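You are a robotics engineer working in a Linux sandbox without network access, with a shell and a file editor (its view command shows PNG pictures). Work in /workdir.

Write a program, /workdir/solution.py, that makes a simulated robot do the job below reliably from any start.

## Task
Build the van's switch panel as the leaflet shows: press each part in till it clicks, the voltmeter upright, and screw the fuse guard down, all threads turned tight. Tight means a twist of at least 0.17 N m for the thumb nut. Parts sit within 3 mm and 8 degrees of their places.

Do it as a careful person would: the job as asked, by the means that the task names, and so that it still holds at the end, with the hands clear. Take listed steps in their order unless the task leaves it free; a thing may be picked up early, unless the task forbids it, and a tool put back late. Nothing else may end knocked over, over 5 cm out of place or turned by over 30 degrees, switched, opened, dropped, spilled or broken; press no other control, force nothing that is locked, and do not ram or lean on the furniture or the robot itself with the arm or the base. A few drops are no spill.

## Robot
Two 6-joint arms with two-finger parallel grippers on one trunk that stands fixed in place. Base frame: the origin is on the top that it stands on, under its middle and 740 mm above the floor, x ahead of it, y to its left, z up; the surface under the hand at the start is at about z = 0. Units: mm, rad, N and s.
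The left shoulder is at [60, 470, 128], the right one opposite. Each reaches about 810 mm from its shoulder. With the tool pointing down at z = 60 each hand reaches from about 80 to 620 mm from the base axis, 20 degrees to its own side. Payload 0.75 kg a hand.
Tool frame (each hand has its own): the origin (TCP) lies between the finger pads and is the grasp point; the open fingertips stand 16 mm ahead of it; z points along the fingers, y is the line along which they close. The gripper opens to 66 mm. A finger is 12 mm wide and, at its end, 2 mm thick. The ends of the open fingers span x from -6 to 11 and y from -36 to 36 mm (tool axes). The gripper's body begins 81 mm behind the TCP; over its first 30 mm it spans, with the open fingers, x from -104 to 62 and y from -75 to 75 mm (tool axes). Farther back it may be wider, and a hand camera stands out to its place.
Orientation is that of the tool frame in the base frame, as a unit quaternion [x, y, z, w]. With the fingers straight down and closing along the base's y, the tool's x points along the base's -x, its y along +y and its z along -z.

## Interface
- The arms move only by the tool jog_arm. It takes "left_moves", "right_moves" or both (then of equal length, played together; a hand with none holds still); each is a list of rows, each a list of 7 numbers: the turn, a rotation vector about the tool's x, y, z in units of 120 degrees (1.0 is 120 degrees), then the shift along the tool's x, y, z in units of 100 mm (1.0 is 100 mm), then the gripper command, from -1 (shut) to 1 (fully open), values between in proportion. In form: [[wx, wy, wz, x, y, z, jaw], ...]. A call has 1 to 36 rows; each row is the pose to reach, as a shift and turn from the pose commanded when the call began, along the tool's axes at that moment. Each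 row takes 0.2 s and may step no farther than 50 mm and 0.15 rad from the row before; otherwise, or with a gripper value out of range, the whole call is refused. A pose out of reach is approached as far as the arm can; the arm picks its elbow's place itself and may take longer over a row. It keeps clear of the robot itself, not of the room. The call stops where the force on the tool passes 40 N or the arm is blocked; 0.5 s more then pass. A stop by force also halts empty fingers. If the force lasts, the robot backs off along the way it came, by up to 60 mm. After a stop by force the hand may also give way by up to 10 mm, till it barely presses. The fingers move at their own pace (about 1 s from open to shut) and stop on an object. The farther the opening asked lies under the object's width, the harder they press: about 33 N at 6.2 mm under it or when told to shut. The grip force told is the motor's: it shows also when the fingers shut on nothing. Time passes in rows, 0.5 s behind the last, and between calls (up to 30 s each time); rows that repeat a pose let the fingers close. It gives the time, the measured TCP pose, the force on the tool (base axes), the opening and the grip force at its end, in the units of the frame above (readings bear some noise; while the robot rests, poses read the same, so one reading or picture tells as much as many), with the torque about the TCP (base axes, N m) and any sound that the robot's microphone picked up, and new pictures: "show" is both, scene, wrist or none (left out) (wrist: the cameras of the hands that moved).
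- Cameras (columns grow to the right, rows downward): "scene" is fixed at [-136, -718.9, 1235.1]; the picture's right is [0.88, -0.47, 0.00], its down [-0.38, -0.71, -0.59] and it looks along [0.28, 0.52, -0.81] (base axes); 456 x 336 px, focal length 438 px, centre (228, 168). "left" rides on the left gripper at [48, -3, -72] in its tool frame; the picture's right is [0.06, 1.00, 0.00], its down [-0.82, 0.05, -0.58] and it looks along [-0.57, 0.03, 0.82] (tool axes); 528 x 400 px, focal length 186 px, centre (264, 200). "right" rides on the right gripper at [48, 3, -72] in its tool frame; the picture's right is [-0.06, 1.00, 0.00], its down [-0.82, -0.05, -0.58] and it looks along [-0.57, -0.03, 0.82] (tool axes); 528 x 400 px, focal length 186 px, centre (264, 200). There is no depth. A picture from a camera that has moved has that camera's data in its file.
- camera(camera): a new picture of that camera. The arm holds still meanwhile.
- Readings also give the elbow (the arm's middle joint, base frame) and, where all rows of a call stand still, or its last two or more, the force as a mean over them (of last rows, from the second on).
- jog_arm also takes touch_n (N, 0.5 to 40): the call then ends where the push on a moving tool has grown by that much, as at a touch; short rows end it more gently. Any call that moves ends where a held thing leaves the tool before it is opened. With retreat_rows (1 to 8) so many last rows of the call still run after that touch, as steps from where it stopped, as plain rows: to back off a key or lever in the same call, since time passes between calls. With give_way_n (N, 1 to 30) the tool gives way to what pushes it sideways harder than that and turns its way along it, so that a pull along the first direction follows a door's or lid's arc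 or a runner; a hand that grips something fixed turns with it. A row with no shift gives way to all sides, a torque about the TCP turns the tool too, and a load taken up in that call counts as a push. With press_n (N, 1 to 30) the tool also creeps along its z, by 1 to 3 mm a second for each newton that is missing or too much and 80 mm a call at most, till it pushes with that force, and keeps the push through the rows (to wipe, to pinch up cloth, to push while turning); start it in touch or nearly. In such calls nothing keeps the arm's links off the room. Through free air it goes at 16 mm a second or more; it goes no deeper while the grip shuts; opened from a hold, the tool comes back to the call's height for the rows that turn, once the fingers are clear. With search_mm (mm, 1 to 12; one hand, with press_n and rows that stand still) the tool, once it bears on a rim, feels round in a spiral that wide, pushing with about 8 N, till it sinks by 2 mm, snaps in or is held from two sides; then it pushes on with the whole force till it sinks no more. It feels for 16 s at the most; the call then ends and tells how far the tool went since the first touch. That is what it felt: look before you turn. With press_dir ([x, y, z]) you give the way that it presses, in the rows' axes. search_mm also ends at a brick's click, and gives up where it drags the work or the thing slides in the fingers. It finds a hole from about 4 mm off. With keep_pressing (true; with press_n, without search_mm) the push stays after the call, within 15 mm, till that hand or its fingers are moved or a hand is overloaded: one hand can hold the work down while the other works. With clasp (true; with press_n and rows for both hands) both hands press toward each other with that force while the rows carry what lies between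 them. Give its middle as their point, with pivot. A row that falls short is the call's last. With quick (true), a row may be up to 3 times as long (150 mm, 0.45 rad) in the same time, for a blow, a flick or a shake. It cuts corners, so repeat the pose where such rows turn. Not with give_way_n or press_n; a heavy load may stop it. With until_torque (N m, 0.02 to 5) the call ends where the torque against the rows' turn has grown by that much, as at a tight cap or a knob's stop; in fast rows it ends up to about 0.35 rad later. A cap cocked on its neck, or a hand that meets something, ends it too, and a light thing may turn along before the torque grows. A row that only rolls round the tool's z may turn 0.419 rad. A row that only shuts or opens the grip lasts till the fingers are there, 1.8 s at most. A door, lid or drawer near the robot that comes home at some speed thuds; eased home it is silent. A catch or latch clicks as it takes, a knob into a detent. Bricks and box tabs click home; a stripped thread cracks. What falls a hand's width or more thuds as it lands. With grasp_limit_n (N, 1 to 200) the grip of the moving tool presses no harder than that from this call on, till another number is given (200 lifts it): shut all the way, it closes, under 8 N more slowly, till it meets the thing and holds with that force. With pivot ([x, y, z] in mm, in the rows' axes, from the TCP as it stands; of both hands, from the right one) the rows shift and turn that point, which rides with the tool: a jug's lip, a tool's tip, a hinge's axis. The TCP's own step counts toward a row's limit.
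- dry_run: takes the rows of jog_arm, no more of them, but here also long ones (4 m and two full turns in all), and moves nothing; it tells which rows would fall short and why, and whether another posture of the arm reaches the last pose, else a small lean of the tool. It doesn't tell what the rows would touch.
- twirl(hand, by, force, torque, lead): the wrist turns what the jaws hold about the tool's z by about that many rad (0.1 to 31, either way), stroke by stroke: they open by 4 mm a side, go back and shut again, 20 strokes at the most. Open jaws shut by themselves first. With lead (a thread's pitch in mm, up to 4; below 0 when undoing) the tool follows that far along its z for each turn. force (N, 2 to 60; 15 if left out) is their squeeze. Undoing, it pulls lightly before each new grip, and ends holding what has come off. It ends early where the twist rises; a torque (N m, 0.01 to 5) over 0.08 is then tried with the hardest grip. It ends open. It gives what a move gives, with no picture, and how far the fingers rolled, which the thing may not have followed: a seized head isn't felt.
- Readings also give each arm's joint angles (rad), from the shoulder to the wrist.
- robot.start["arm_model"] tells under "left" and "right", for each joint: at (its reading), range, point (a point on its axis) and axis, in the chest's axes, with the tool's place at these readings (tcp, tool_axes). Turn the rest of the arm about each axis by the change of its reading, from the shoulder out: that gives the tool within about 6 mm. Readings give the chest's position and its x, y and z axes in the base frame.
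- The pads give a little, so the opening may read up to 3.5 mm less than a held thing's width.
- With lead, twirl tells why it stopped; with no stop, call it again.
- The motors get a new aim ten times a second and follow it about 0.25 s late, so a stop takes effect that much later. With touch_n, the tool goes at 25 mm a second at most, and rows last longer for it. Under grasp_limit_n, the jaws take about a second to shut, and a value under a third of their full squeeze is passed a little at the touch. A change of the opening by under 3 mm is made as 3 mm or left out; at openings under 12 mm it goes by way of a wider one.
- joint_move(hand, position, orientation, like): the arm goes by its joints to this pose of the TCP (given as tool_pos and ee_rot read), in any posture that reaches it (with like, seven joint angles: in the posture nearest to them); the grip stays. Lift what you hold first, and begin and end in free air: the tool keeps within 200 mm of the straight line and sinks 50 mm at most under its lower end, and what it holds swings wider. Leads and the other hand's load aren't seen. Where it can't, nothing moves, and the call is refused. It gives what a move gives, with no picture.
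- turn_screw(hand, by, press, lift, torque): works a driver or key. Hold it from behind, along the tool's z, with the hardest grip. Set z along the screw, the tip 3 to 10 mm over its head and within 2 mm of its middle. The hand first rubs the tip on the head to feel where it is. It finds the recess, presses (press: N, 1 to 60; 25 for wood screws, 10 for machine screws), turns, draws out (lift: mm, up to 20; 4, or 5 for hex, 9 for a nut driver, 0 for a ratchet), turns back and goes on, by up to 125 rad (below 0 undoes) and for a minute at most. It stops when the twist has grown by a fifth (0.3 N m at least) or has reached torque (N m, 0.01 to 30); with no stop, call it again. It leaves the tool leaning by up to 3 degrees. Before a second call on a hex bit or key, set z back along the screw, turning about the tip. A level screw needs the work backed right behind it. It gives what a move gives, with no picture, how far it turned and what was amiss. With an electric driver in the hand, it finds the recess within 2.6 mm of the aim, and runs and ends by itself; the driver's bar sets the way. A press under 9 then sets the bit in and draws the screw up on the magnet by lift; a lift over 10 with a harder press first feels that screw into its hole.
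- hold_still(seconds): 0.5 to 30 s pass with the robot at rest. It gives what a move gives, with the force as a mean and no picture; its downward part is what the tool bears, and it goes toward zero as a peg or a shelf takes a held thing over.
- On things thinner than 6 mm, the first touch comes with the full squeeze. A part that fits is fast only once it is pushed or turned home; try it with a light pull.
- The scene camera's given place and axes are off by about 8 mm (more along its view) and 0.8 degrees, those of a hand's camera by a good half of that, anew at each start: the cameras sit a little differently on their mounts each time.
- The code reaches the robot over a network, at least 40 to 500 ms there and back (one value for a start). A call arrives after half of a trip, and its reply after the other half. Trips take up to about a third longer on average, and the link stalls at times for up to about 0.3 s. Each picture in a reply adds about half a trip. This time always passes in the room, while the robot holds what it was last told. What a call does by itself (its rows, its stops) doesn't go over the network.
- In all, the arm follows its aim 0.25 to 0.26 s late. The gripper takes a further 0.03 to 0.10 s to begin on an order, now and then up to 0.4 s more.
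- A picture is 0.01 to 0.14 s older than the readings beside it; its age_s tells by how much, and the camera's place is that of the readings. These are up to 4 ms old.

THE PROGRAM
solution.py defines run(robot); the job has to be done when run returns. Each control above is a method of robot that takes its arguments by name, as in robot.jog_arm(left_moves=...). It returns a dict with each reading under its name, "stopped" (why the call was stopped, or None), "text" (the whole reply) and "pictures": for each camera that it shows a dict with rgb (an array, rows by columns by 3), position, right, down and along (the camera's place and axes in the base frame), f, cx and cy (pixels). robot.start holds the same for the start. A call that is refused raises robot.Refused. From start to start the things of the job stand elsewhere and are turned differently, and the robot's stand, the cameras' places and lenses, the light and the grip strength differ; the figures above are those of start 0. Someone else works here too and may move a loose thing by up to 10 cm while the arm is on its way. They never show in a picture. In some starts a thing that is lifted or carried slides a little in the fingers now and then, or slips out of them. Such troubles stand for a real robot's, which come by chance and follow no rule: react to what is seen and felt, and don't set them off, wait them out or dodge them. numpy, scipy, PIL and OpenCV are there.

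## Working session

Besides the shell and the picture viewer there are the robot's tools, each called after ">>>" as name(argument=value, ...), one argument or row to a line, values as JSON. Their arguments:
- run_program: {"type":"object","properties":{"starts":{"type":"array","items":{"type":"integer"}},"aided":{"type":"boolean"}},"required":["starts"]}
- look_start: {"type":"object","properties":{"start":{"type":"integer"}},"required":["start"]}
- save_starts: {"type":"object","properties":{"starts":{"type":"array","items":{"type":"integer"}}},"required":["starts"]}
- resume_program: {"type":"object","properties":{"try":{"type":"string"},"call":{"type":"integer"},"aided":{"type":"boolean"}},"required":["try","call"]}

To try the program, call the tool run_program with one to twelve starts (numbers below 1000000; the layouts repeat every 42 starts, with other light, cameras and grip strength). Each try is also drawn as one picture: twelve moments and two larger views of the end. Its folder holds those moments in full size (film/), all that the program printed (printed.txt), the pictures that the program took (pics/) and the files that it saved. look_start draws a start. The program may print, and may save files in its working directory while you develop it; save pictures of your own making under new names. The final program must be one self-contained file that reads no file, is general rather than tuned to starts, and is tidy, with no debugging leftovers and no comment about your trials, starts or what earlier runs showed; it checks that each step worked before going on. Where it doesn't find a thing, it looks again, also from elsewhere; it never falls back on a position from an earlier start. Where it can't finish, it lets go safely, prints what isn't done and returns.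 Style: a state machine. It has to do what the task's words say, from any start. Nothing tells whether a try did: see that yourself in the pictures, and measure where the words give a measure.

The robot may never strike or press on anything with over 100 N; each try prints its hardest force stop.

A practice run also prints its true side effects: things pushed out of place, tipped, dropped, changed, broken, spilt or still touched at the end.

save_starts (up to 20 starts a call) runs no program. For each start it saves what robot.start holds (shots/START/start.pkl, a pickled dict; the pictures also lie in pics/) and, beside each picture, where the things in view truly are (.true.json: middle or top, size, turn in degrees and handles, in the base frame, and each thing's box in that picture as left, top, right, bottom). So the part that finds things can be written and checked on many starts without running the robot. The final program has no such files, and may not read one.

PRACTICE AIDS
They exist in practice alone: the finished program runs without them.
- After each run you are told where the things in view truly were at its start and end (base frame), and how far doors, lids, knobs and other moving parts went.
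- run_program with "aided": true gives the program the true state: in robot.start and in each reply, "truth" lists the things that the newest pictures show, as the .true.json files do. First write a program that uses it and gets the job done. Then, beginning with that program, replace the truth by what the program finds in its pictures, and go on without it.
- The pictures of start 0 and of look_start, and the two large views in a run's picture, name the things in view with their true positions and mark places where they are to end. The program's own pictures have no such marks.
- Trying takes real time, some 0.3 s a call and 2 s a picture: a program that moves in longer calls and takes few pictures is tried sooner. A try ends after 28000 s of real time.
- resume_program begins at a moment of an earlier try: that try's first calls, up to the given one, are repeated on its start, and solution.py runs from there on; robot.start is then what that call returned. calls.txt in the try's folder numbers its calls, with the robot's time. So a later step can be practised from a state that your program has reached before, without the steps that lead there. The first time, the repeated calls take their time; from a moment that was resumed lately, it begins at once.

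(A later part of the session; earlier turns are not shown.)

View /workdir/view/a.png

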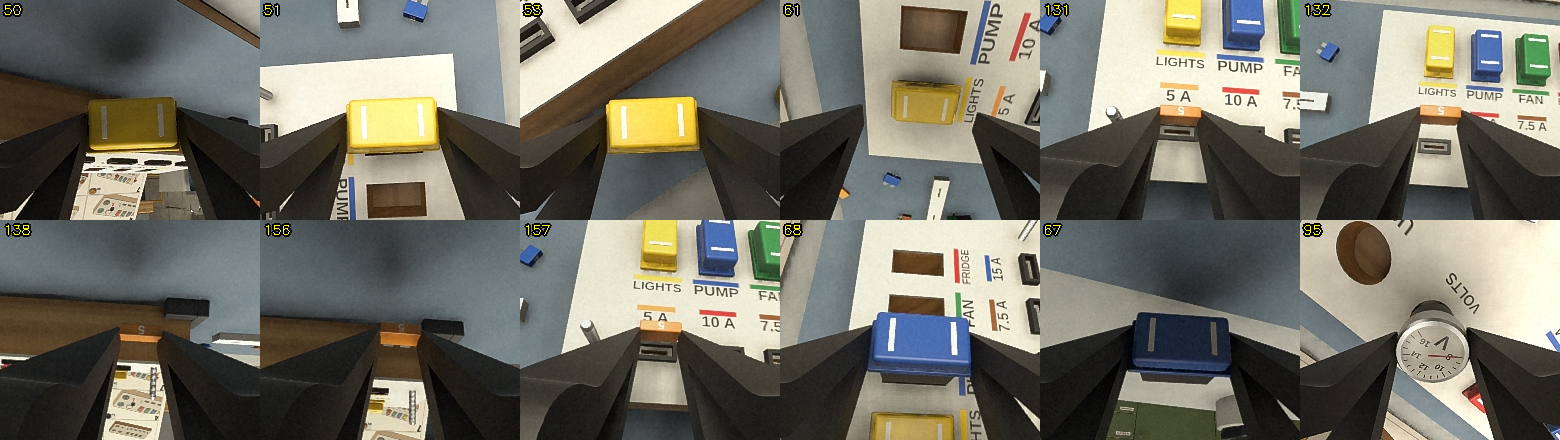

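```bash
cd /workdir && wc -l src/*.py && ls runs | tail -20
```

```text
   187 src/a_base.py
   247 src/b_kit.py
    73 src/c_scene.py
   203 src/d_view.py
   365 src/e_find.py
   174 src/e_survey.py
   295 src/f_arm.py
    82 src/g_look.py
   203 src/h_plan.py
   346 src/j_job.py
  2175 total
011_start10
012_start10
012_start11
012_start12
012_start2
012_start3
012_start4
012_start5
012_start7
012_start8
012_start9
013_start2
014_start2
015_start2
016_start2
017_start2
018_start2
019_start2
020_start2
021_start2
```

```bash
cd /workdir && cat src/a_base.py src/b_kit.py
```

```text
"""Builds the van's switch panel with two arms and their hand cameras.

All places are in the bench frame: its origin lies on the bench under the middle of the
console, x points away from the robot, y to its left, z up. Each arm learns where it stands in
that frame, and how far its joints and its camera are off, by looking at the console.
Lengths are in mm, angles in rad unless a name or a call says degrees.
"""
import copy
import itertools
from collections import Counter
from dataclasses import dataclass, field, replace
from functools import cache, cached_property

import cv2
import numpy as np
from scipy.linalg import block_diag
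from scipy.ndimage import gaussian_filter1d
from scipy.optimize import least_squares
from scipy.spatial import ConvexHull
from scipy.spatial.transform import Rotation


class Setback(Exception):
    """A step did not work out; the state machine decides what to do next."""


# ----------------------------------------------------------------------------------------------
# Poses, as 4 x 4 matrices
# ----------------------------------------------------------------------------------------------

def pose(axes=np.eye(3), place=(0, 0, 0)):
    result = np.eye(4)
    result[:3, :3] = axes
    result[:3, 3] = place
    return result


def shift(x, y, z):
    return pose(place=(x, y, z))


def spin(vector):
    return cv2.Rodrigues(np.array(vector, float))[0]


def spin_vector(axes):
    return Rotation.from_matrix(axes[:3, :3]).as_rotvec()


def turn(axis, angle):
    """The pose that is turned by an angle about the coordinate axis 0, 1 or 2."""
    result = np.eye(4)
    i, j = (axis + 1) % 3, (axis + 2) % 3
    result[i, i] = result[j, j] = np.cos(angle)
    result[j, i] = np.sin(angle)
    result[i, j] = -result[j, i]
    return result


def turn_deg(axis, degrees):
    return turn(axis, np.radians(degrees))


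def nudge(step):
    """The pose of a rotation vector followed by a shift."""
    return pose(spin(step[:3]), step[3:6])


def difference(start, end):
    """The step that nudges one pose into another, in the axes of the first."""
    step = inverse(start) @ end
    return np.r_[spin_vector(step), step[:3, 3]]


def inverse(frame):
    return pose(frame[:3, :3].T, -frame[:3, :3].T @ frame[:3, 3])


def carry(frame, points):
    return np.asarray(points) @ frame[:3, :3].T + frame[:3, 3]


def unit(vectors):
    vectors = np.asarray(vectors, float)
    return vectors / np.maximum(np.linalg.norm(vectors, axis=-1, keepdims=True), 1e-12)


def length(vector):
    return float(np.linalg.norm(vector))


def wrap(angle, period=2 * np.pi):
    return (angle + period / 2) % period - period / 2


def heading(vector):
    return np.arctan2(vector[1], vector[0])


def lean(vector):
    """The angle in degrees between a unit vector and straight up."""
    return np.degrees(np.arccos(np.clip(vector[2], -1, 1)))


DOWN = turn_deg(1, 180)


# ----------------------------------------------------------------------------------------------
# Arm kinematics
# ----------------------------------------------------------------------------------------------

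UPPER_ARM, ELBOW_SET, FOREARM, HAND_LENGTH = 300.0, 60.0, 300.0, 199.7
FLANGE = turn_deg(1, 90)


class Linkage:
    """One arm's six joints, as its motors read them, in the robot's base frame."""

    def __init__(self, name, start):
        model = start["arm_model"][name]
        self.shoulder = np.add(start["chest position"], model["point"][1])
        self.sense = np.sign(model["axis"][0][2])
        self.low, self.high = np.delete(model["range"], 2, axis=0).T

    def frames(self, q):
        waist = shift(*self.shoulder) @ turn(2, self.sense * q[0])
        upper = waist @ turn(1, q[1])
        elbow = upper @ shift(ELBOW_SET, 0, UPPER_ARM) @ turn(1, q[2] - np.pi / 2)
        wrist = elbow @ shift(FOREARM, 0, 0) @ turn(0, self.sense * q[3])
        hand = wrist @ turn(1, q[4])
        tool = hand @ turn(0, self.sense * q[5]) @ shift(HAND_LENGTH, 0, 0) @ FLANGE
        return waist, upper, elbow, wrist, hand, tool

    def tool(self, q):
        return self.frames(q)[-1]

    def axes(self, q):
        """A point on each joint's axis, the axis itself, and the tool's pose."""
        frames = self.frames(q)
        columns = ((2, self.sense), (1, 1), (1, 1), (0, self.sense), (1, 1), (2, self.sense))
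        axes = np.array([frame[:3, i] * sign for frame, (i, sign) in zip(frames, columns)])
        return np.array([frame[:3, 3] for frame in frames]), axes, frames[-1]

    def sharpened(self, q, tool):
        """Joint readings made finer by the reading of the tool's pose."""
        points, axes, own = self.axes(q)
        slopes = np.vstack([axes.T / 7e-4, np.cross(axes, own[:3, 3] - points).T / 0.06, np.eye(6) / 5e-4])
        errors = np.r_[spin_vector(tool @ inverse(own)) / 7e-4, (tool - own)[:3, 3] / 0.06, np.zeros(6)]
        return q + np.linalg.lstsq(slopes, errors, rcond=None)[0]

    def weight_torques(self, q):
        points, axes, tool = self.axes(q)
        weights = (((points[1] + points[2]) / 2, 8.0, 1), ((points[2] + points[3]) / 2, 9.0, 2),
                   (carry(tool, (0, 0, -110)), 9.0, 5))
        torques = np.zeros(6)
        for centre, weight, last_joint in weights:
            arms = centre - points
            about = (axes[:, 1] * arms[:, 0] - axes[:, 0] * arms[:, 1]) * weight / 1000
            torques[:last_joint + 1] += about[:last_joint + 1]
        return torques

    def solutions(self, tool):
        """The elbow-up joint angles that give a tool pose, whatever the joints' ranges."""
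        wrist = carry(tool, (0, 0, -HAND_LENGTH)) - self.shoulder
        out, span, upper = np.hypot(*wrist[:2]), length(wrist), np.hypot(UPPER_ARM, ELBOW_SET)
        if not 60 < span < upper + FOREARM - 0.2:
            return []
        waist = heading(wrist)
        rise = np.arctan2(wrist[2], out) + np.arccos(
            (upper ** 2 + span ** 2 - FOREARM ** 2) / (2 * upper * span))
        shoulder = np.pi / 2 - rise - np.arctan2(ELBOW_SET, UPPER_ARM)
        pitch = -np.arctan2(wrist[2] - upper * np.sin(rise), out - upper * np.cos(rise))
        m = (turn(2, waist) @ turn(1, pitch))[:3, :3].T @ tool[:3, :3] @ FLANGE[:3, :3].T
        return [np.array([self.sense * waist, shoulder, pitch - shoulder + np.pi / 2,
                          self.sense * np.arctan2(s * m[1, 0], -s * m[2, 0]),
                          s * np.arccos(np.clip(m[0, 0], -1, 1)),
                          self.sense * np.arctan2(s * m[0, 1], s * m[0, 2])]) for s in (1, -1)]

    def nearest(self, tool, q):
        found = [q + wrap(option - q) for option in self.solutions(tool)]
        return min(found, key=lambda option: np.abs(option - q).sum()) if found else None

    def room(self, q):
        """How far the joint nearest to its stop is from it."""
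        return float(np.minimum(q - self.low, self.high - q).min())


# ----------------------------------------------------------------------------------------------
# Shapes
# ----------------------------------------------------------------------------------------------

class Solid:
    """A painted box between two corners."""

    def __init__(self, paint, size, heights, at=(0, 0)):
        half = np.multiply(size, (0.5, 0.5))
        self.paint = paint
        self.low, self.high = np.r_[np.subtract(at, half), heights[0]], np.r_[at + half, heights[1]]
        self.middle, self.half = (self.low + self.high) / 2, (self.high - self.low) / 2

    def corners(self):
        return np.array(list(itertools.product(*zip(self.low, self.high))))

    def hull(self):
        return self.corners()

    def spans(self, eye, rays):
        first, second = (self.low - eye) / rays, (self.high - eye) / rays
        return np.minimum(first, second), np.maximum(first, second)

    def entry(self, eye, rays):
        """How far along each ray the solid begins; infinite where the ray misses it."""
        near, far = self.spans(eye, rays)
        near = np.maximum(np.maximum(near[..., 0], near[..., 1]), near[..., 2])
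        far = np.minimum(np.minimum(far[..., 0], far[..., 1]), far[..., 2])
        return np.where((near < far) & (near > 0), near, np.inf)

    def edges(self, eye, spacing):
        """Points on the edges that the eye faces, and the edges' directions."""
        points, directions = [], []
        for axis, signs in itertools.product(range(3), itertools.product((-1, 1), repeat=2)):
            corner = np.insert(signs, axis, 0)
            if (corner * (eye - self.middle) > self.half).any():
                count = int(2 * self.half[axis] / spacing)
                along = np.eye(3)[axis]
                points.append(self.middle + (corner + np.outer(spread(count), along)) * self.half)
                directions += [along] * count
        return np.vstack(points + [np.zeros((0, 3))]), np.reshape(directions, (-1, 3))


class Drum(Solid):
    """A painted cylinder along z."""

    def hull(self):
        angles = np.pi * spread(36)
        return self.middle + self.half * [(np.cos(a), np.sin(a), end) for a in angles for end in (-1, 1)]

    def spans(self, eye, rays):
        near, far = super().spans(eye, rays)
        x, y = eye[..., 0] - self.middle[0], eye[..., 1] - self.middle[1]
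        speed, ahead = rays[..., 0] ** 2 + rays[..., 1] ** 2, -rays[..., 0] * x - rays[..., 1] * y
        chord = np.sqrt(np.maximum(ahead ** 2 - speed * (x ** 2 + y ** 2 - self.half[0] ** 2), 0))
        near[..., 0], far[..., 0] = (ahead - chord) / speed, (ahead + chord) / speed
        return near, far

    def edges(self, eye, spacing):
        offset, radius = eye - self.middle, self.half[0]
        angles = np.pi * spread(int(2 * np.pi * radius / spacing))
        outward = np.c_[np.cos(angles), np.sin(angles), 0 * angles]
        points, directions = [], []
        for end in (-1, 1):
            faced = outward[(outward @ offset > radius) | (end * offset[2] > self.half[2])]
            points.append(self.middle + radius * faced + (0, 0, end * self.half[2]))
            directions.append(np.cross((0, 0, 1), faced))
        if length(offset[:2]) > radius:
            heights = spread(int(2 * self.half[2] / spacing)) * self.half[2]
            for angle in heading(offset) + np.array([-1, 1]) * np.arccos(radius / length(offset[:2])):
                points.append(self.middle + [(radius * np.cos(angle), radius * np.sin(angle), 0)]
                              + np.outer(heights, (0, 0, 1)))
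                directions.append(np.tile((0, 0, 1), (len(heights), 1)))
        return np.vstack(points), np.vstack(directions)


def spread(count):
    """So many evenly spaced values that lie well inside -1 to 1."""
    return (2 * np.arange(count) + 1) / max(count, 1) - 1


def first_hit(solids, eye, rays):
    """The index of the solid that each ray meets first, -1 for none, and how far along it."""
    rays = np.where(rays == 0, 1e-9, rays)
    entries = np.array([solid.entry(eye, rays) for solid in solids])
    depth = entries.min(0)
    return np.where(np.isfinite(depth), entries.argmin(0), -1), depth


# ----------------------------------------------------------------------------------------------
# The kit
# ----------------------------------------------------------------------------------------------

MAT, RACK, FACE = 9.0, 17.0, 53.7
MAT_SIZE, MAT_AT, RACK_SIZE, RACK_AT = (280.0, 860.0), (-10.0, 0.0), (19.0, 191.0), (0.2, 310.0)
CONSOLE, GUARD = (150.0, 320.0), (205.0, 26.0)
COLUMNS = (108.0, 69.0, 30.0, -9.0)
ROCKER_ROW, FUSE_ROW = 33.9, -46.0
ROCKER_HOLE, ROUND_HOLE = (36.2, 20.8), 28.4
ROUND_HOLES = {"voltmeter": (33.9, -78.0), "charger": (33.9, -130.0), "outlet": (-40.0, -130.0)}
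SHAFT, SHAFT_TOP = (-40.0, -85.0), FACE + 13
STUDS, STUD_TOP = ((-46.0, 140.0), (-46.0, -41.0)), FACE + 25.5


def floor_height(points):
    """The height of the bench, the mat or the console under points, a little inside their rims."""
    height = 0.0
    for size, at, top in ((MAT_SIZE, MAT_AT, MAT), (RACK_SIZE, RACK_AT, RACK), (CONSOLE, (0, 0), FACE)):
        inside = (np.multiply(size, 0.5) - abs(points[..., :2] - at)).min(-1)
        height = np.where((inside > -1.5) & (points[..., 2] > top - 2) | (inside > 2.5), top, height)
    return height


@dataclass(eq=False)
class Part:
    """A part of the kit. Its own z points up when it is seated, its x along its longer side.

    It meets the console at the height "entry" above its seat, and the fingers bring it down to
    "leeway" above it. The voltmeter's "dial" is the angle from its x to the top of its scale.
    """
    name: str
    kind: str
    solids: list
    seat: np.ndarray
    entry: float
    leeway: float
    unseen: tuple = ()
    place: np.ndarray = None
    dial: float = None
    done: bool = False
    decoys: list = field(default_factory=list)

    @property
    def round(self):
        return isinstance(self.solids[0], Drum)

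    @property
    def colour(self):
        """The paint by which the part is best told from the others."""
        return next((solid.paint for solid in self.solids if solid.paint not in ("black", "steel", "white", "hole")
                     and solid.half[2] > 0.5), "black")

    @property
    def half(self):
        return np.max([solid.high for solid in self.solids], axis=0)

    @cached_property
    def hull(self):
        return np.vstack([solid.hull() for solid in (*self.solids, *self.unseen) if solid.half[2] > 0.5])

    @cached_property
    def balls(self):
        """Balls without thickness all over the part's hull."""
        points = np.vstack([self.hull * (t, 1, 1) for t in np.linspace(1, 0, int(self.half[0] / 20) + 1)])
        return np.c_[points, np.zeros(len(points))]

    @cached_property
    def undersides(self):
        """The directions, in the part's frame, that can point down while it rests on level ground."""
        faces = np.unique(ConvexHull(self.hull).equations.round(3), axis=0)
        normals, depths = unit(faces[:, :3]), -faces[:, 3]
        return normals[depths < np.where(normals @ normals.T > 0.85, depths, np.inf).min(1) + 0.01]

    def stands_in_seat(self, place):
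        offset = (place - self.seat)[:3, 3]
        return length(offset[:2]) < 3 and lean(place[:3, 2]) < 12 and offset[2] < self.entry - 2

    @property
    def started(self):
        return self.place is not None and self.stands_in_seat(self.place)

    def toppled(self, place):
        """The pose turned on to its nearest underside."""
        down = place[:3, :3] @ self.undersides[(self.undersides @ place[2, :3]).argmin()]
        axis = np.cross(down, (0, 0, -1))
        return pose(spin(unit(axis) * np.arctan2(length(axis), -down[2])) @ place[:3, :3], place[:3, 3])

    def wobble(self, place):
        """By how many degrees a pose on level ground misses a stable one."""
        points = carry(place, 1.15 * self.hull)
        if np.ptp(floor_height(points + (0, 0, 100))) > 0:
            return 0.0
        return lean(self.toppled(place)[:3, :3] @ place[2, :3])

    def hover(self, places):
        """How far the part's lowest point is above the bench, the mat or the console in each pose."""
        points = self.hull @ places[..., :3, :3].swapaxes(-1, -2) + places[..., None, :3, 3]
        return (points[..., 2] - floor_height(points)).min(-1)

    def bodies(self, place=None):
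        return [(self.place if place is None else place, solid) for solid in (*self.solids, *self.unseen)]


def discs(height, *layers):
    return [Drum(paint, size, (height - 0.1, height + 0.02 * (i + 1))) for i, (paint, size) in enumerate(layers)]


def kit():
    """The parts in the leaflet's order."""
    parts = []
    for colour, y in zip(("yellow", "blue", "green", "red"), COLUMNS):
        solids = [Solid("black", (35.0, 20.2), (-17, 5)), Solid(colour, (43.2, 24), (5, 7.3)),
                  Solid(colour, (36.6, 19.4), (7.3, 16.6))]
        parts.append(Part(colour + " rocker", "rocker", solids, shift(ROCKER_ROW, y, FACE - 5), 22, 11))
    tops = {"voltmeter": [("steel", 33.4), ("white", 31)], "charger": [("teal", 33.4), ("black", 25)],
            "outlet": [("black", 33.4), ("white", 21.3), ("black", 18.2), ("brass", 4)]}
    for name, ((bezel, size), *layers) in tops.items():
        solids = [Drum("black", 27.7, (-17, 6.5)), Drum(bezel, 35.6, (6.5, 15.6)), Drum(bezel, size, (15.6, 16.7))]
        seat = shift(*ROUND_HOLES[name], FACE - 6.5)
        parts.append(Part(name, "module", solids + discs(16.7, *layers), seat, 23.5, 6))
    solids = [Drum("black", 24, (-8, 7)), Drum("black", 22.6, (7, 8)), Drum("hole", 6, (-8.02, -7.9))]
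    parts.append(Part("knob", "knob", solids, shift(*SHAFT, FACE + 10), 11, 4))
    for colour, y in zip(("orange", "red", "brown", "blue"), COLUMNS):
        solids = [Solid(colour, (18.9, 4.7), (-2.7, 9.5))]
        solids += [Solid("steel", (5.3, 0.8), (-9.5, -2.7), (x, 0)) for x in (-4.55, 4.55)]
        seat = shift(FUSE_ROW, y, FACE + 2.7) @ turn_deg(2, 90)
        parts.append(Part(colour + " fuse", "fuse", solids, seat, 6.8, 3))
    seat = shift(*np.mean(STUDS, axis=0), FACE + 9) @ turn_deg(2, 90)
    solids = [Solid("clear", GUARD, (8.9, 9))] + [Drum("any", 6.4, (8.9, 9.02), (x, 0)) for x in (-90.5, 90.5)]
    parts.append(Part("guard", "guard", solids, seat, STUD_TOP - FACE, 1, (Solid("any", GUARD, (-9, 8.9)),)))
    for name, stud in zip(("left nut", "right nut"), STUDS):
        solids = [Drum("brass", 25, (-3.5, 6.5)), Drum("brass", 12, (-6.5, -3.5)), *discs(6.5, ("hole", 6))]
        parts.append(Part(name, "nut", solids, shift(*stud, FACE + 24.5), STUD_TOP - FACE - 18, 0))
    return parts


def furniture(robot_foot):
    """All that stands fixed on the bench, as (pose, solid)."""
    solids = [Solid("table", (760, 1190), (-50, 0)),
              Solid("wood", MAT_SIZE, (0, MAT - 0.1), MAT_AT), Solid("mat", MAT_SIZE, (MAT - 0.1, MAT), MAT_AT),
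              Solid("wood", CONSOLE, (MAT, FACE - 3)), Solid("white", CONSOLE, (FACE - 3, FACE)),
              Solid("any", RACK_SIZE, (MAT, RACK), RACK_AT),
              Drum("any", 12, (FACE, FACE + 1.5), SHAFT), Drum("any", 6, (FACE, SHAFT_TOP), SHAFT)]
    solids += [Drum("any", 6, (FACE, STUD_TOP), stud) for stud in STUDS]
    solids += [Solid("any", (11, 25), (FACE, FACE + 3.3), (FUSE_ROW, y)) for y in COLUMNS]
    solids += [Solid("any", (72, 160), (FACE - 1, FACE + 0.1), (17, 50)), Solid("any", (50, 90), (FACE - 1, FACE + 0.1), (26, -104)),
               Solid("any", (50, 86), (FACE - 1, FACE + 0.1), (-48, -108))]
    solids += [Solid("black", (26, 26), (MAT, MAT + 14), (69 * i, 154 * j)) for i in (-1, 1) for j in (-1, 1)]
    bodies = [(np.eye(4), solid) for solid in solids]
    bodies.append((shift(148, 15, 0) @ turn_deg(1, 30), Solid("any", (140, 500), (0, 320), (70, 0))))
    foot = shift(*robot_foot[:2], 0)
    bodies += [(foot, Drum("any", 110, (0, 30))), (foot, Drum("any", 60, (0, 600)))]
    bodies += [(foot, Drum("black", size, (0, height), (60, 470 * side)))
               for size, height in ((200, 20), (150, 160)) for side in (-1, 1)]
    return bodies
```

```bash
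cd /workdir && cat src/c_scene.py src/d_view.py
```

```text
# ----------------------------------------------------------------------------------------------
# What is in the way
# ----------------------------------------------------------------------------------------------

FULL_OPENING, FINGERTIP, PAD_MIDDLE = 66.0, 16.0, 3.0
SIDE_MARGIN = 1.5


def finger_balls():
    """Balls (x, y, z, radius) that cover the finger on the +y side, with y counted from its pad."""
    balls = []
    for back in (0, 3, 6, 10, 15, 21, 28, 36, 46, 58, 72, 86):
        taper = min(back, 55)
        for x in np.linspace(-2.4 - 0.36 * taper, 8.2 + 0.26 * taper, 4):
            balls += [(x, y, FINGERTIP - back, 0.07 * back) for y in (0.1 * taper, 2.2 + 0.38 * back)]
    return np.array(balls)


def body_balls():
    """Balls that cover the gripper's body, its camera and the wrist, in the tool's frame."""
    blocks = (((-24, 20), (-67, 67), (-92, -89)), ((52, 54), (0, 0), (-86, -80)),
              ((-96, -30), (-15, 15), (-122, -89)))
    balls = [(*point, 16) for block in blocks
             for point in itertools.product(*(np.linspace(a, b, int((b - a) / 16) + 2) for a, b in block))]
    return np.unique(balls + [(0, 0, z, 55) for z in (-140, -170, -200)], axis=0)


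FINGER_BALLS, BODY_BALLS = finger_balls(), body_balls()


def finger_pair(opening):
    finger = FINGER_BALLS + (0, opening / 2, 0, 0)
    return np.vstack([finger, finger * (1, -1, 1, 1)])


def moved(frame, balls):
    return np.c_[carry(frame, balls[:, :3]), balls[:, 3]]


class Scene:
    """Placed solids, to keep clear of and to see things against."""

    def __init__(self, bodies):
        self.bodies = bodies
        self.axes = np.array([place[:3, :3] for place, _ in bodies])
        self.middles = np.array([carry(place, solid.middle) for place, solid in bodies])
        self.round = np.array([isinstance(solid, Drum) for _, solid in bodies])
        self.halves = np.array([solid.half for _, solid in bodies]) + SIDE_MARGIN * (abs(self.axes[:, 2]) < 0.9)

    def gaps(self, points, chosen):
        local = abs(np.matmul(points - self.middles[chosen, None], self.axes[chosen]))
        drums = self.round[chosen]
        local[drums, :, 0], local[drums, :, 1] = np.hypot(local[drums, :, 0], local[drums, :, 1]), -1e3
        beyond = local - self.halves[chosen, None]
        return np.sqrt((np.maximum(beyond, 0) ** 2).sum(2)) + np.minimum(beyond.max(2), 0)

    def slack(self, balls, enough=20.0):
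        """The least gap between any ball and any solid, up to what is enough."""
        middle = balls[:, :3].mean(0, keepdims=True)
        extent = (np.linalg.norm(balls[:, :3] - middle, axis=1) + balls[:, 3]).max()
        near = np.flatnonzero(self.gaps(middle, np.arange(len(self.bodies)))[:, 0] < extent + enough)
        return float((self.gaps(balls[:, :3], near) - balls[:, 3]).min(initial=enough))

    def depths(self, eye, rays):
        """How far along each ray each solid begins."""
        return np.array([first_hit([solid], carry(inverse(place), eye), rays @ place[:3, :3])[1]
                         for place, solid in self.bodies])

    def floor(self, x, y):
        """The height of the topmost surface at a place."""
        return 400 - float(self.depths(np.array([x, y, 400.0]), np.array([[0.0, 0.0, -1.0]])).min(initial=400))


# ----------------------------------------------------------------------------------------------
# Pictures
# ----------------------------------------------------------------------------------------------

FINGER_OUTLINE = np.array([(19.6, 21.4, -35), (8.1, 3.3, 15), (8.2, 0.5, 16.4), (-2.0, 0.1, 15.6),
                           (-20.4, 5.0, -35), (-24, 3, -55)])


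def sample(image, pixels):
    """The image's values at pixel positions, which may come in an array of any shape."""
    flat = (pixels.reshape(-1, 2) - 0.5).astype(np.float32)
    grid = np.vstack([flat, np.zeros((1024 - len(flat) % 1024, 2), np.float32)])
    values = cv2.remap(image, grid.reshape(-1, 1024, 2), None, cv2.INTER_LINEAR,
                       borderMode=cv2.BORDER_REPLICATE)
    values = values.reshape(-1, *image.shape[2:])[:len(flat)]
    return values.reshape(pixels.shape[:-1] + image.shape[2:])


class View:
    """A hand camera's picture, with the arm's joints and opening when it was taken."""

    def __init__(self, picture, arm):
        self.rgb = np.asarray(picture["rgb"]).astype(np.float32)
        self.focal = picture["f"]
        self.centre = np.array([picture["cx"], picture["cy"]])
        self.arm = arm
        self.joints = arm.joints
        self.opening = arm.opening
        self.tool = arm.tool_at(self.joints)
        self.camera = self.tool @ arm.mount()
        self.free = self.beside_fingers()

    def beside_fingers(self):
        """One where the picture shows the room, zero where it shows the hand."""
        to_camera, (rows, columns) = inverse(self.arm.mount()), self.rgb.shape[:2]
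        free = np.zeros((rows, columns), np.uint8)
        free[1:-1, 1:-1] = 1
        for side, border in ((-1, -columns), (1, 2 * columns)):
            outline = self.pixels(carry(to_camera, (FINGER_OUTLINE + (0, self.opening / 2, 0)) * (1, side, 1)))
            outline = np.vstack([outline, (outline[-1, 0], rows), (border, rows), (border, outline[0, 1])])
            cv2.fillPoly(free, [np.round((outline - 0.5) * 16).astype(np.int32)], 0, shift=4)
        return cv2.erode(free, np.ones((3, 3))).astype(np.float32)

    def pixels(self, seen):
        """The pixels of points that are given in the camera's frame."""
        return self.centre + self.focal * seen[..., :2] / np.maximum(seen[..., 2:], 1.0)

    def project(self, points):
        return self.pixels(carry(inverse(self.camera), points))

    def rays(self, pixels):
        flat = (np.asarray(pixels, float) - self.centre) / self.focal
        return np.concatenate([flat, np.ones_like(flat[..., :1])], -1) @ self.camera[:3, :3].T

    def on_level(self, pixels, height):
        """Where the rays through pixels meet a level plane; far off where they miss it."""
        rays, eye = self.rays(pixels), self.camera[:3, 3]
        return eye + rays * (height - eye[2]) / np.minimum(rays[..., 2:], -1e-3)

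    def shows(self, points):
        return sample(self.free, self.project(points)) > 0.99

    def across(self, seen, along):
        """Pixels of edge points in the camera's frame, and the edge's direction and normal there."""
        pixels = self.pixels(seen)
        tangents = unit(self.pixels(seen + 0.1 * along) - pixels)
        return pixels, tangents, np.c_[-tangents[:, 1], tangents[:, 0]]

    def slopes(self, seen, normals):
        """How pixels move along their normals as points in the camera's frame move."""
        depth = seen[:, 2:]
        return self.focal / depth * np.c_[normals, -(normals * seen[:, :2]).sum(1, keepdims=True) / depth]


def profiles(image, pixels, tangents, normals, reach):
    """Offsets across edges, every half pixel, and the image's values a pixel before and after each."""
    steps = np.arange(-reach - 1, reach + 1.01, 0.5)
    line = pixels[:, None] + steps[:, None] * normals[:, None]
    values = sum(sample(image, line + side * tangents[:, None]) for side in (-1, 0, 1)) / 3
    return steps[2:-2], values[:, :-4], values[:, 4:]


def strongest(steps, strength, reach):
    """Offset and height of each profile's best peak, near ones preferred; no peak gives zero."""
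    rows = np.arange(len(strength))
    best = (strength * np.exp(-0.5 * (steps / reach) ** 2)).argmax(1).clip(1, len(steps) - 2)
    before, peak, after = (strength[rows, best + i] for i in (-1, 0, 1))
    fine = np.clip(0.5 * (before - after) / np.minimum(before - 2 * peak + after, -1e-6), -1, 1)
    return steps[best] + 0.5 * fine, np.where((peak >= before) & (peak >= after), peak, 0)


# ----------------------------------------------------------------------------------------------
# The console as a landmark
# ----------------------------------------------------------------------------------------------

def rectangle_marks(x, y, size_x, size_y, bright_side, spacing=3.0):
    marks = []
    for nx, ny in ((1, 0), (-1, 0), (0, 1), (0, -1)):
        span = (size_y if nx else size_x) - 2
        count = max(1, int(span / spacing))
        for t in ((np.arange(count) + 0.5) / count - 0.5) * span:
            marks.append([(x + nx * size_x / 2 + abs(ny) * t, y + ny * size_y / 2 + abs(nx) * t, FACE),
                          (ny, nx, 0), (bright_side * nx, bright_side * ny, 0)])
    return marks


def circle_marks(x, y, diameter):
    angles = np.linspace(0, 2 * np.pi, 28, endpoint=False)
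    return [[(x + diameter / 2 * c, y + diameter / 2 * s, FACE), (-s, c, 0), (c, s, 0)]
            for c, s in zip(np.cos(angles), np.sin(angles))]


def face_marks():
    """Points on the edges of the console's face, each with its edge's direction and its white side."""
    marks = rectangle_marks(0, 0, *CONSOLE, -1, spacing=5.0)
    for y in COLUMNS:
        marks += rectangle_marks(ROCKER_ROW, y, *ROCKER_HOLE, 1)
        marks += rectangle_marks(6.4, y, 3.3, 31.2, 1) + rectangle_marks(-16.6, y, 3.3, 23.8, 1)
    for x, y in ROUND_HOLES.values():
        marks += circle_marks(x, y, ROUND_HOLE)
    return np.array(marks)


def finger_marks(opening):
    """Points on the fingers' outlines in the tool's frame, in the same form."""
    marks = []
    for tip, root, bright, parts in ((1, 0, (1, 0, 0), np.linspace(0.05, 0.5, 20)),
                                     (2, 3, (0, -1, 0), np.linspace(0.2, 0.7, 6)),
                                     (3, 4, (0, -1, 0), np.linspace(0.05, 0.5, 20))):
        start, along = FINGER_OUTLINE[tip] + (0, opening / 2, 0), FINGER_OUTLINE[root] - FINGER_OUTLINE[tip]
        marks += [[start + t * along, unit(along), bright] for t in parts]
    return np.vstack([marks, np.multiply(marks, (1, -1, 1))])


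FACE_MARKS = face_marks()


def find_console(view):
    """Where the console lies in the view's frame, by its pattern alone: (score, pose)."""
    x, y = np.meshgrid(np.arange(-93, 94, 6.0), np.arange(-177, 178, 6.0))
    points = np.c_[x.ravel(), y.ravel(), np.full(x.size, FACE)]
    x, y = points[:, 0], points[:, 1]
    pattern = ((abs(x) < CONSOLE[0] / 2) & (abs(y) < CONSOLE[1] / 2)).astype(float)
    for column in COLUMNS:
        pattern[(abs(x - ROCKER_ROW) < ROCKER_HOLE[0] / 2) & (abs(y - column) < ROCKER_HOLE[1] / 2)] = -0.3
        pattern[(abs(x - FUSE_ROW) < 6) & (abs(y - column) < 12.5)] = 0
    for hole_x, hole_y in ROUND_HOLES.values():
        pattern[np.hypot(x - hole_x, y - hole_y) < ROUND_HOLE / 2] = -0.3
    white = cv2.GaussianBlur(view.rgb.min(2), (0, 0), 2)

    def best_of(centre, yaws, spans, step):
        places = np.array([(a, b, 0) for a in np.arange(-spans[0], spans[0] + 1, step)
                           for b in np.arange(-spans[1], spans[1] + 1, step)]) + centre
        found = []
        for yaw in yaws:
            pixels = view.project(carry(turn_deg(2, yaw), points) + places[:, None])
            shown, seen = sample(view.free, pixels), sample(white, pixels)
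            count = shown.sum(1, keepdims=True) + 1e-6
            seen = seen - (seen * shown).sum(1, keepdims=True) / count
            wanted = pattern - (pattern * shown).sum(1, keepdims=True) / count
            score = (seen * wanted * shown).sum(1) / np.sqrt(
                (seen ** 2 * shown).sum(1) * (wanted ** 2 * shown).sum(1) + 1e-6)
            score *= np.minimum(1, 2 * count[:, 0] / len(points))
            found.append((score.max(), yaw, places[score.argmax()]))
        return max(found, key=lambda item: item[0])

    _, yaw, place = best_of(np.zeros(3), range(-20, 21, 5), (100, 160), 10)
    score, yaw, place = best_of(place, yaw + np.arange(-4, 5, 2), (9, 9), 3)
    return score, shift(*place) @ turn_deg(2, yaw)


def sight_marks(view, marks, camera, free, reach):
    """The camera's pose by known dark-to-light edges, and its covariance; None if they do not fit."""
    white, bloom = view.rgb.min(2), 0.0
    points, along, bright = marks.transpose(1, 0, 2)
    trust = np.diag([3e4, 3e4, 3e4, 0.5, 0.5, 0.5, 20.0]) / reach ** 2
    for width in [w for w in (14, 10, 8, 6, 4, 3, 2, 2) if w <= reach]:
        seen = carry(inverse(camera), points)
        pixels, tangents, normals = view.across(seen, along @ camera[:3, :3])
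        whiter = view.pixels(seen + 0.1 * bright @ camera[:3, :3]) - pixels
        normals *= np.sign((whiter * normals).sum(1, keepdims=True))
        steps, before, after = profiles(white, pixels, tangents, normals, width)
        offsets, strength = strongest(steps, after - before, width)
        good = (profiles(free, pixels, tangents, normals, width + 1)[1].min(1) > 0.99) & (strength > 25)
        good &= seen[:, 2] > 20
        if good.sum() < 40:
            return None
        found, normals = (pixels + offsets[:, None] * normals)[good], normals[good]
        for _ in range(4):
            seen = carry(inverse(camera), points[good])
            errors = ((found - view.pixels(seen)) * normals).sum(1) - bloom
            slopes = view.slopes(seen, normals)
            jacobian = np.c_[np.cross(slopes, seen), -slopes, np.ones(len(seen))]
            weights = 1 / (1 + (5 * errors / width) ** 2) ** 2
            normal = jacobian.T @ (jacobian * weights[:, None]) + trust
            step = np.linalg.solve(normal, jacobian.T @ (weights * errors))
            camera, bloom = camera @ nudge(step), bloom + step[6]
    fitting = int((abs(errors) < 0.7).sum())
    if fitting < 50 or fitting < 0.6 * len(errors):
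        return None
    return camera, np.linalg.inv(normal)[:6, :6]
```

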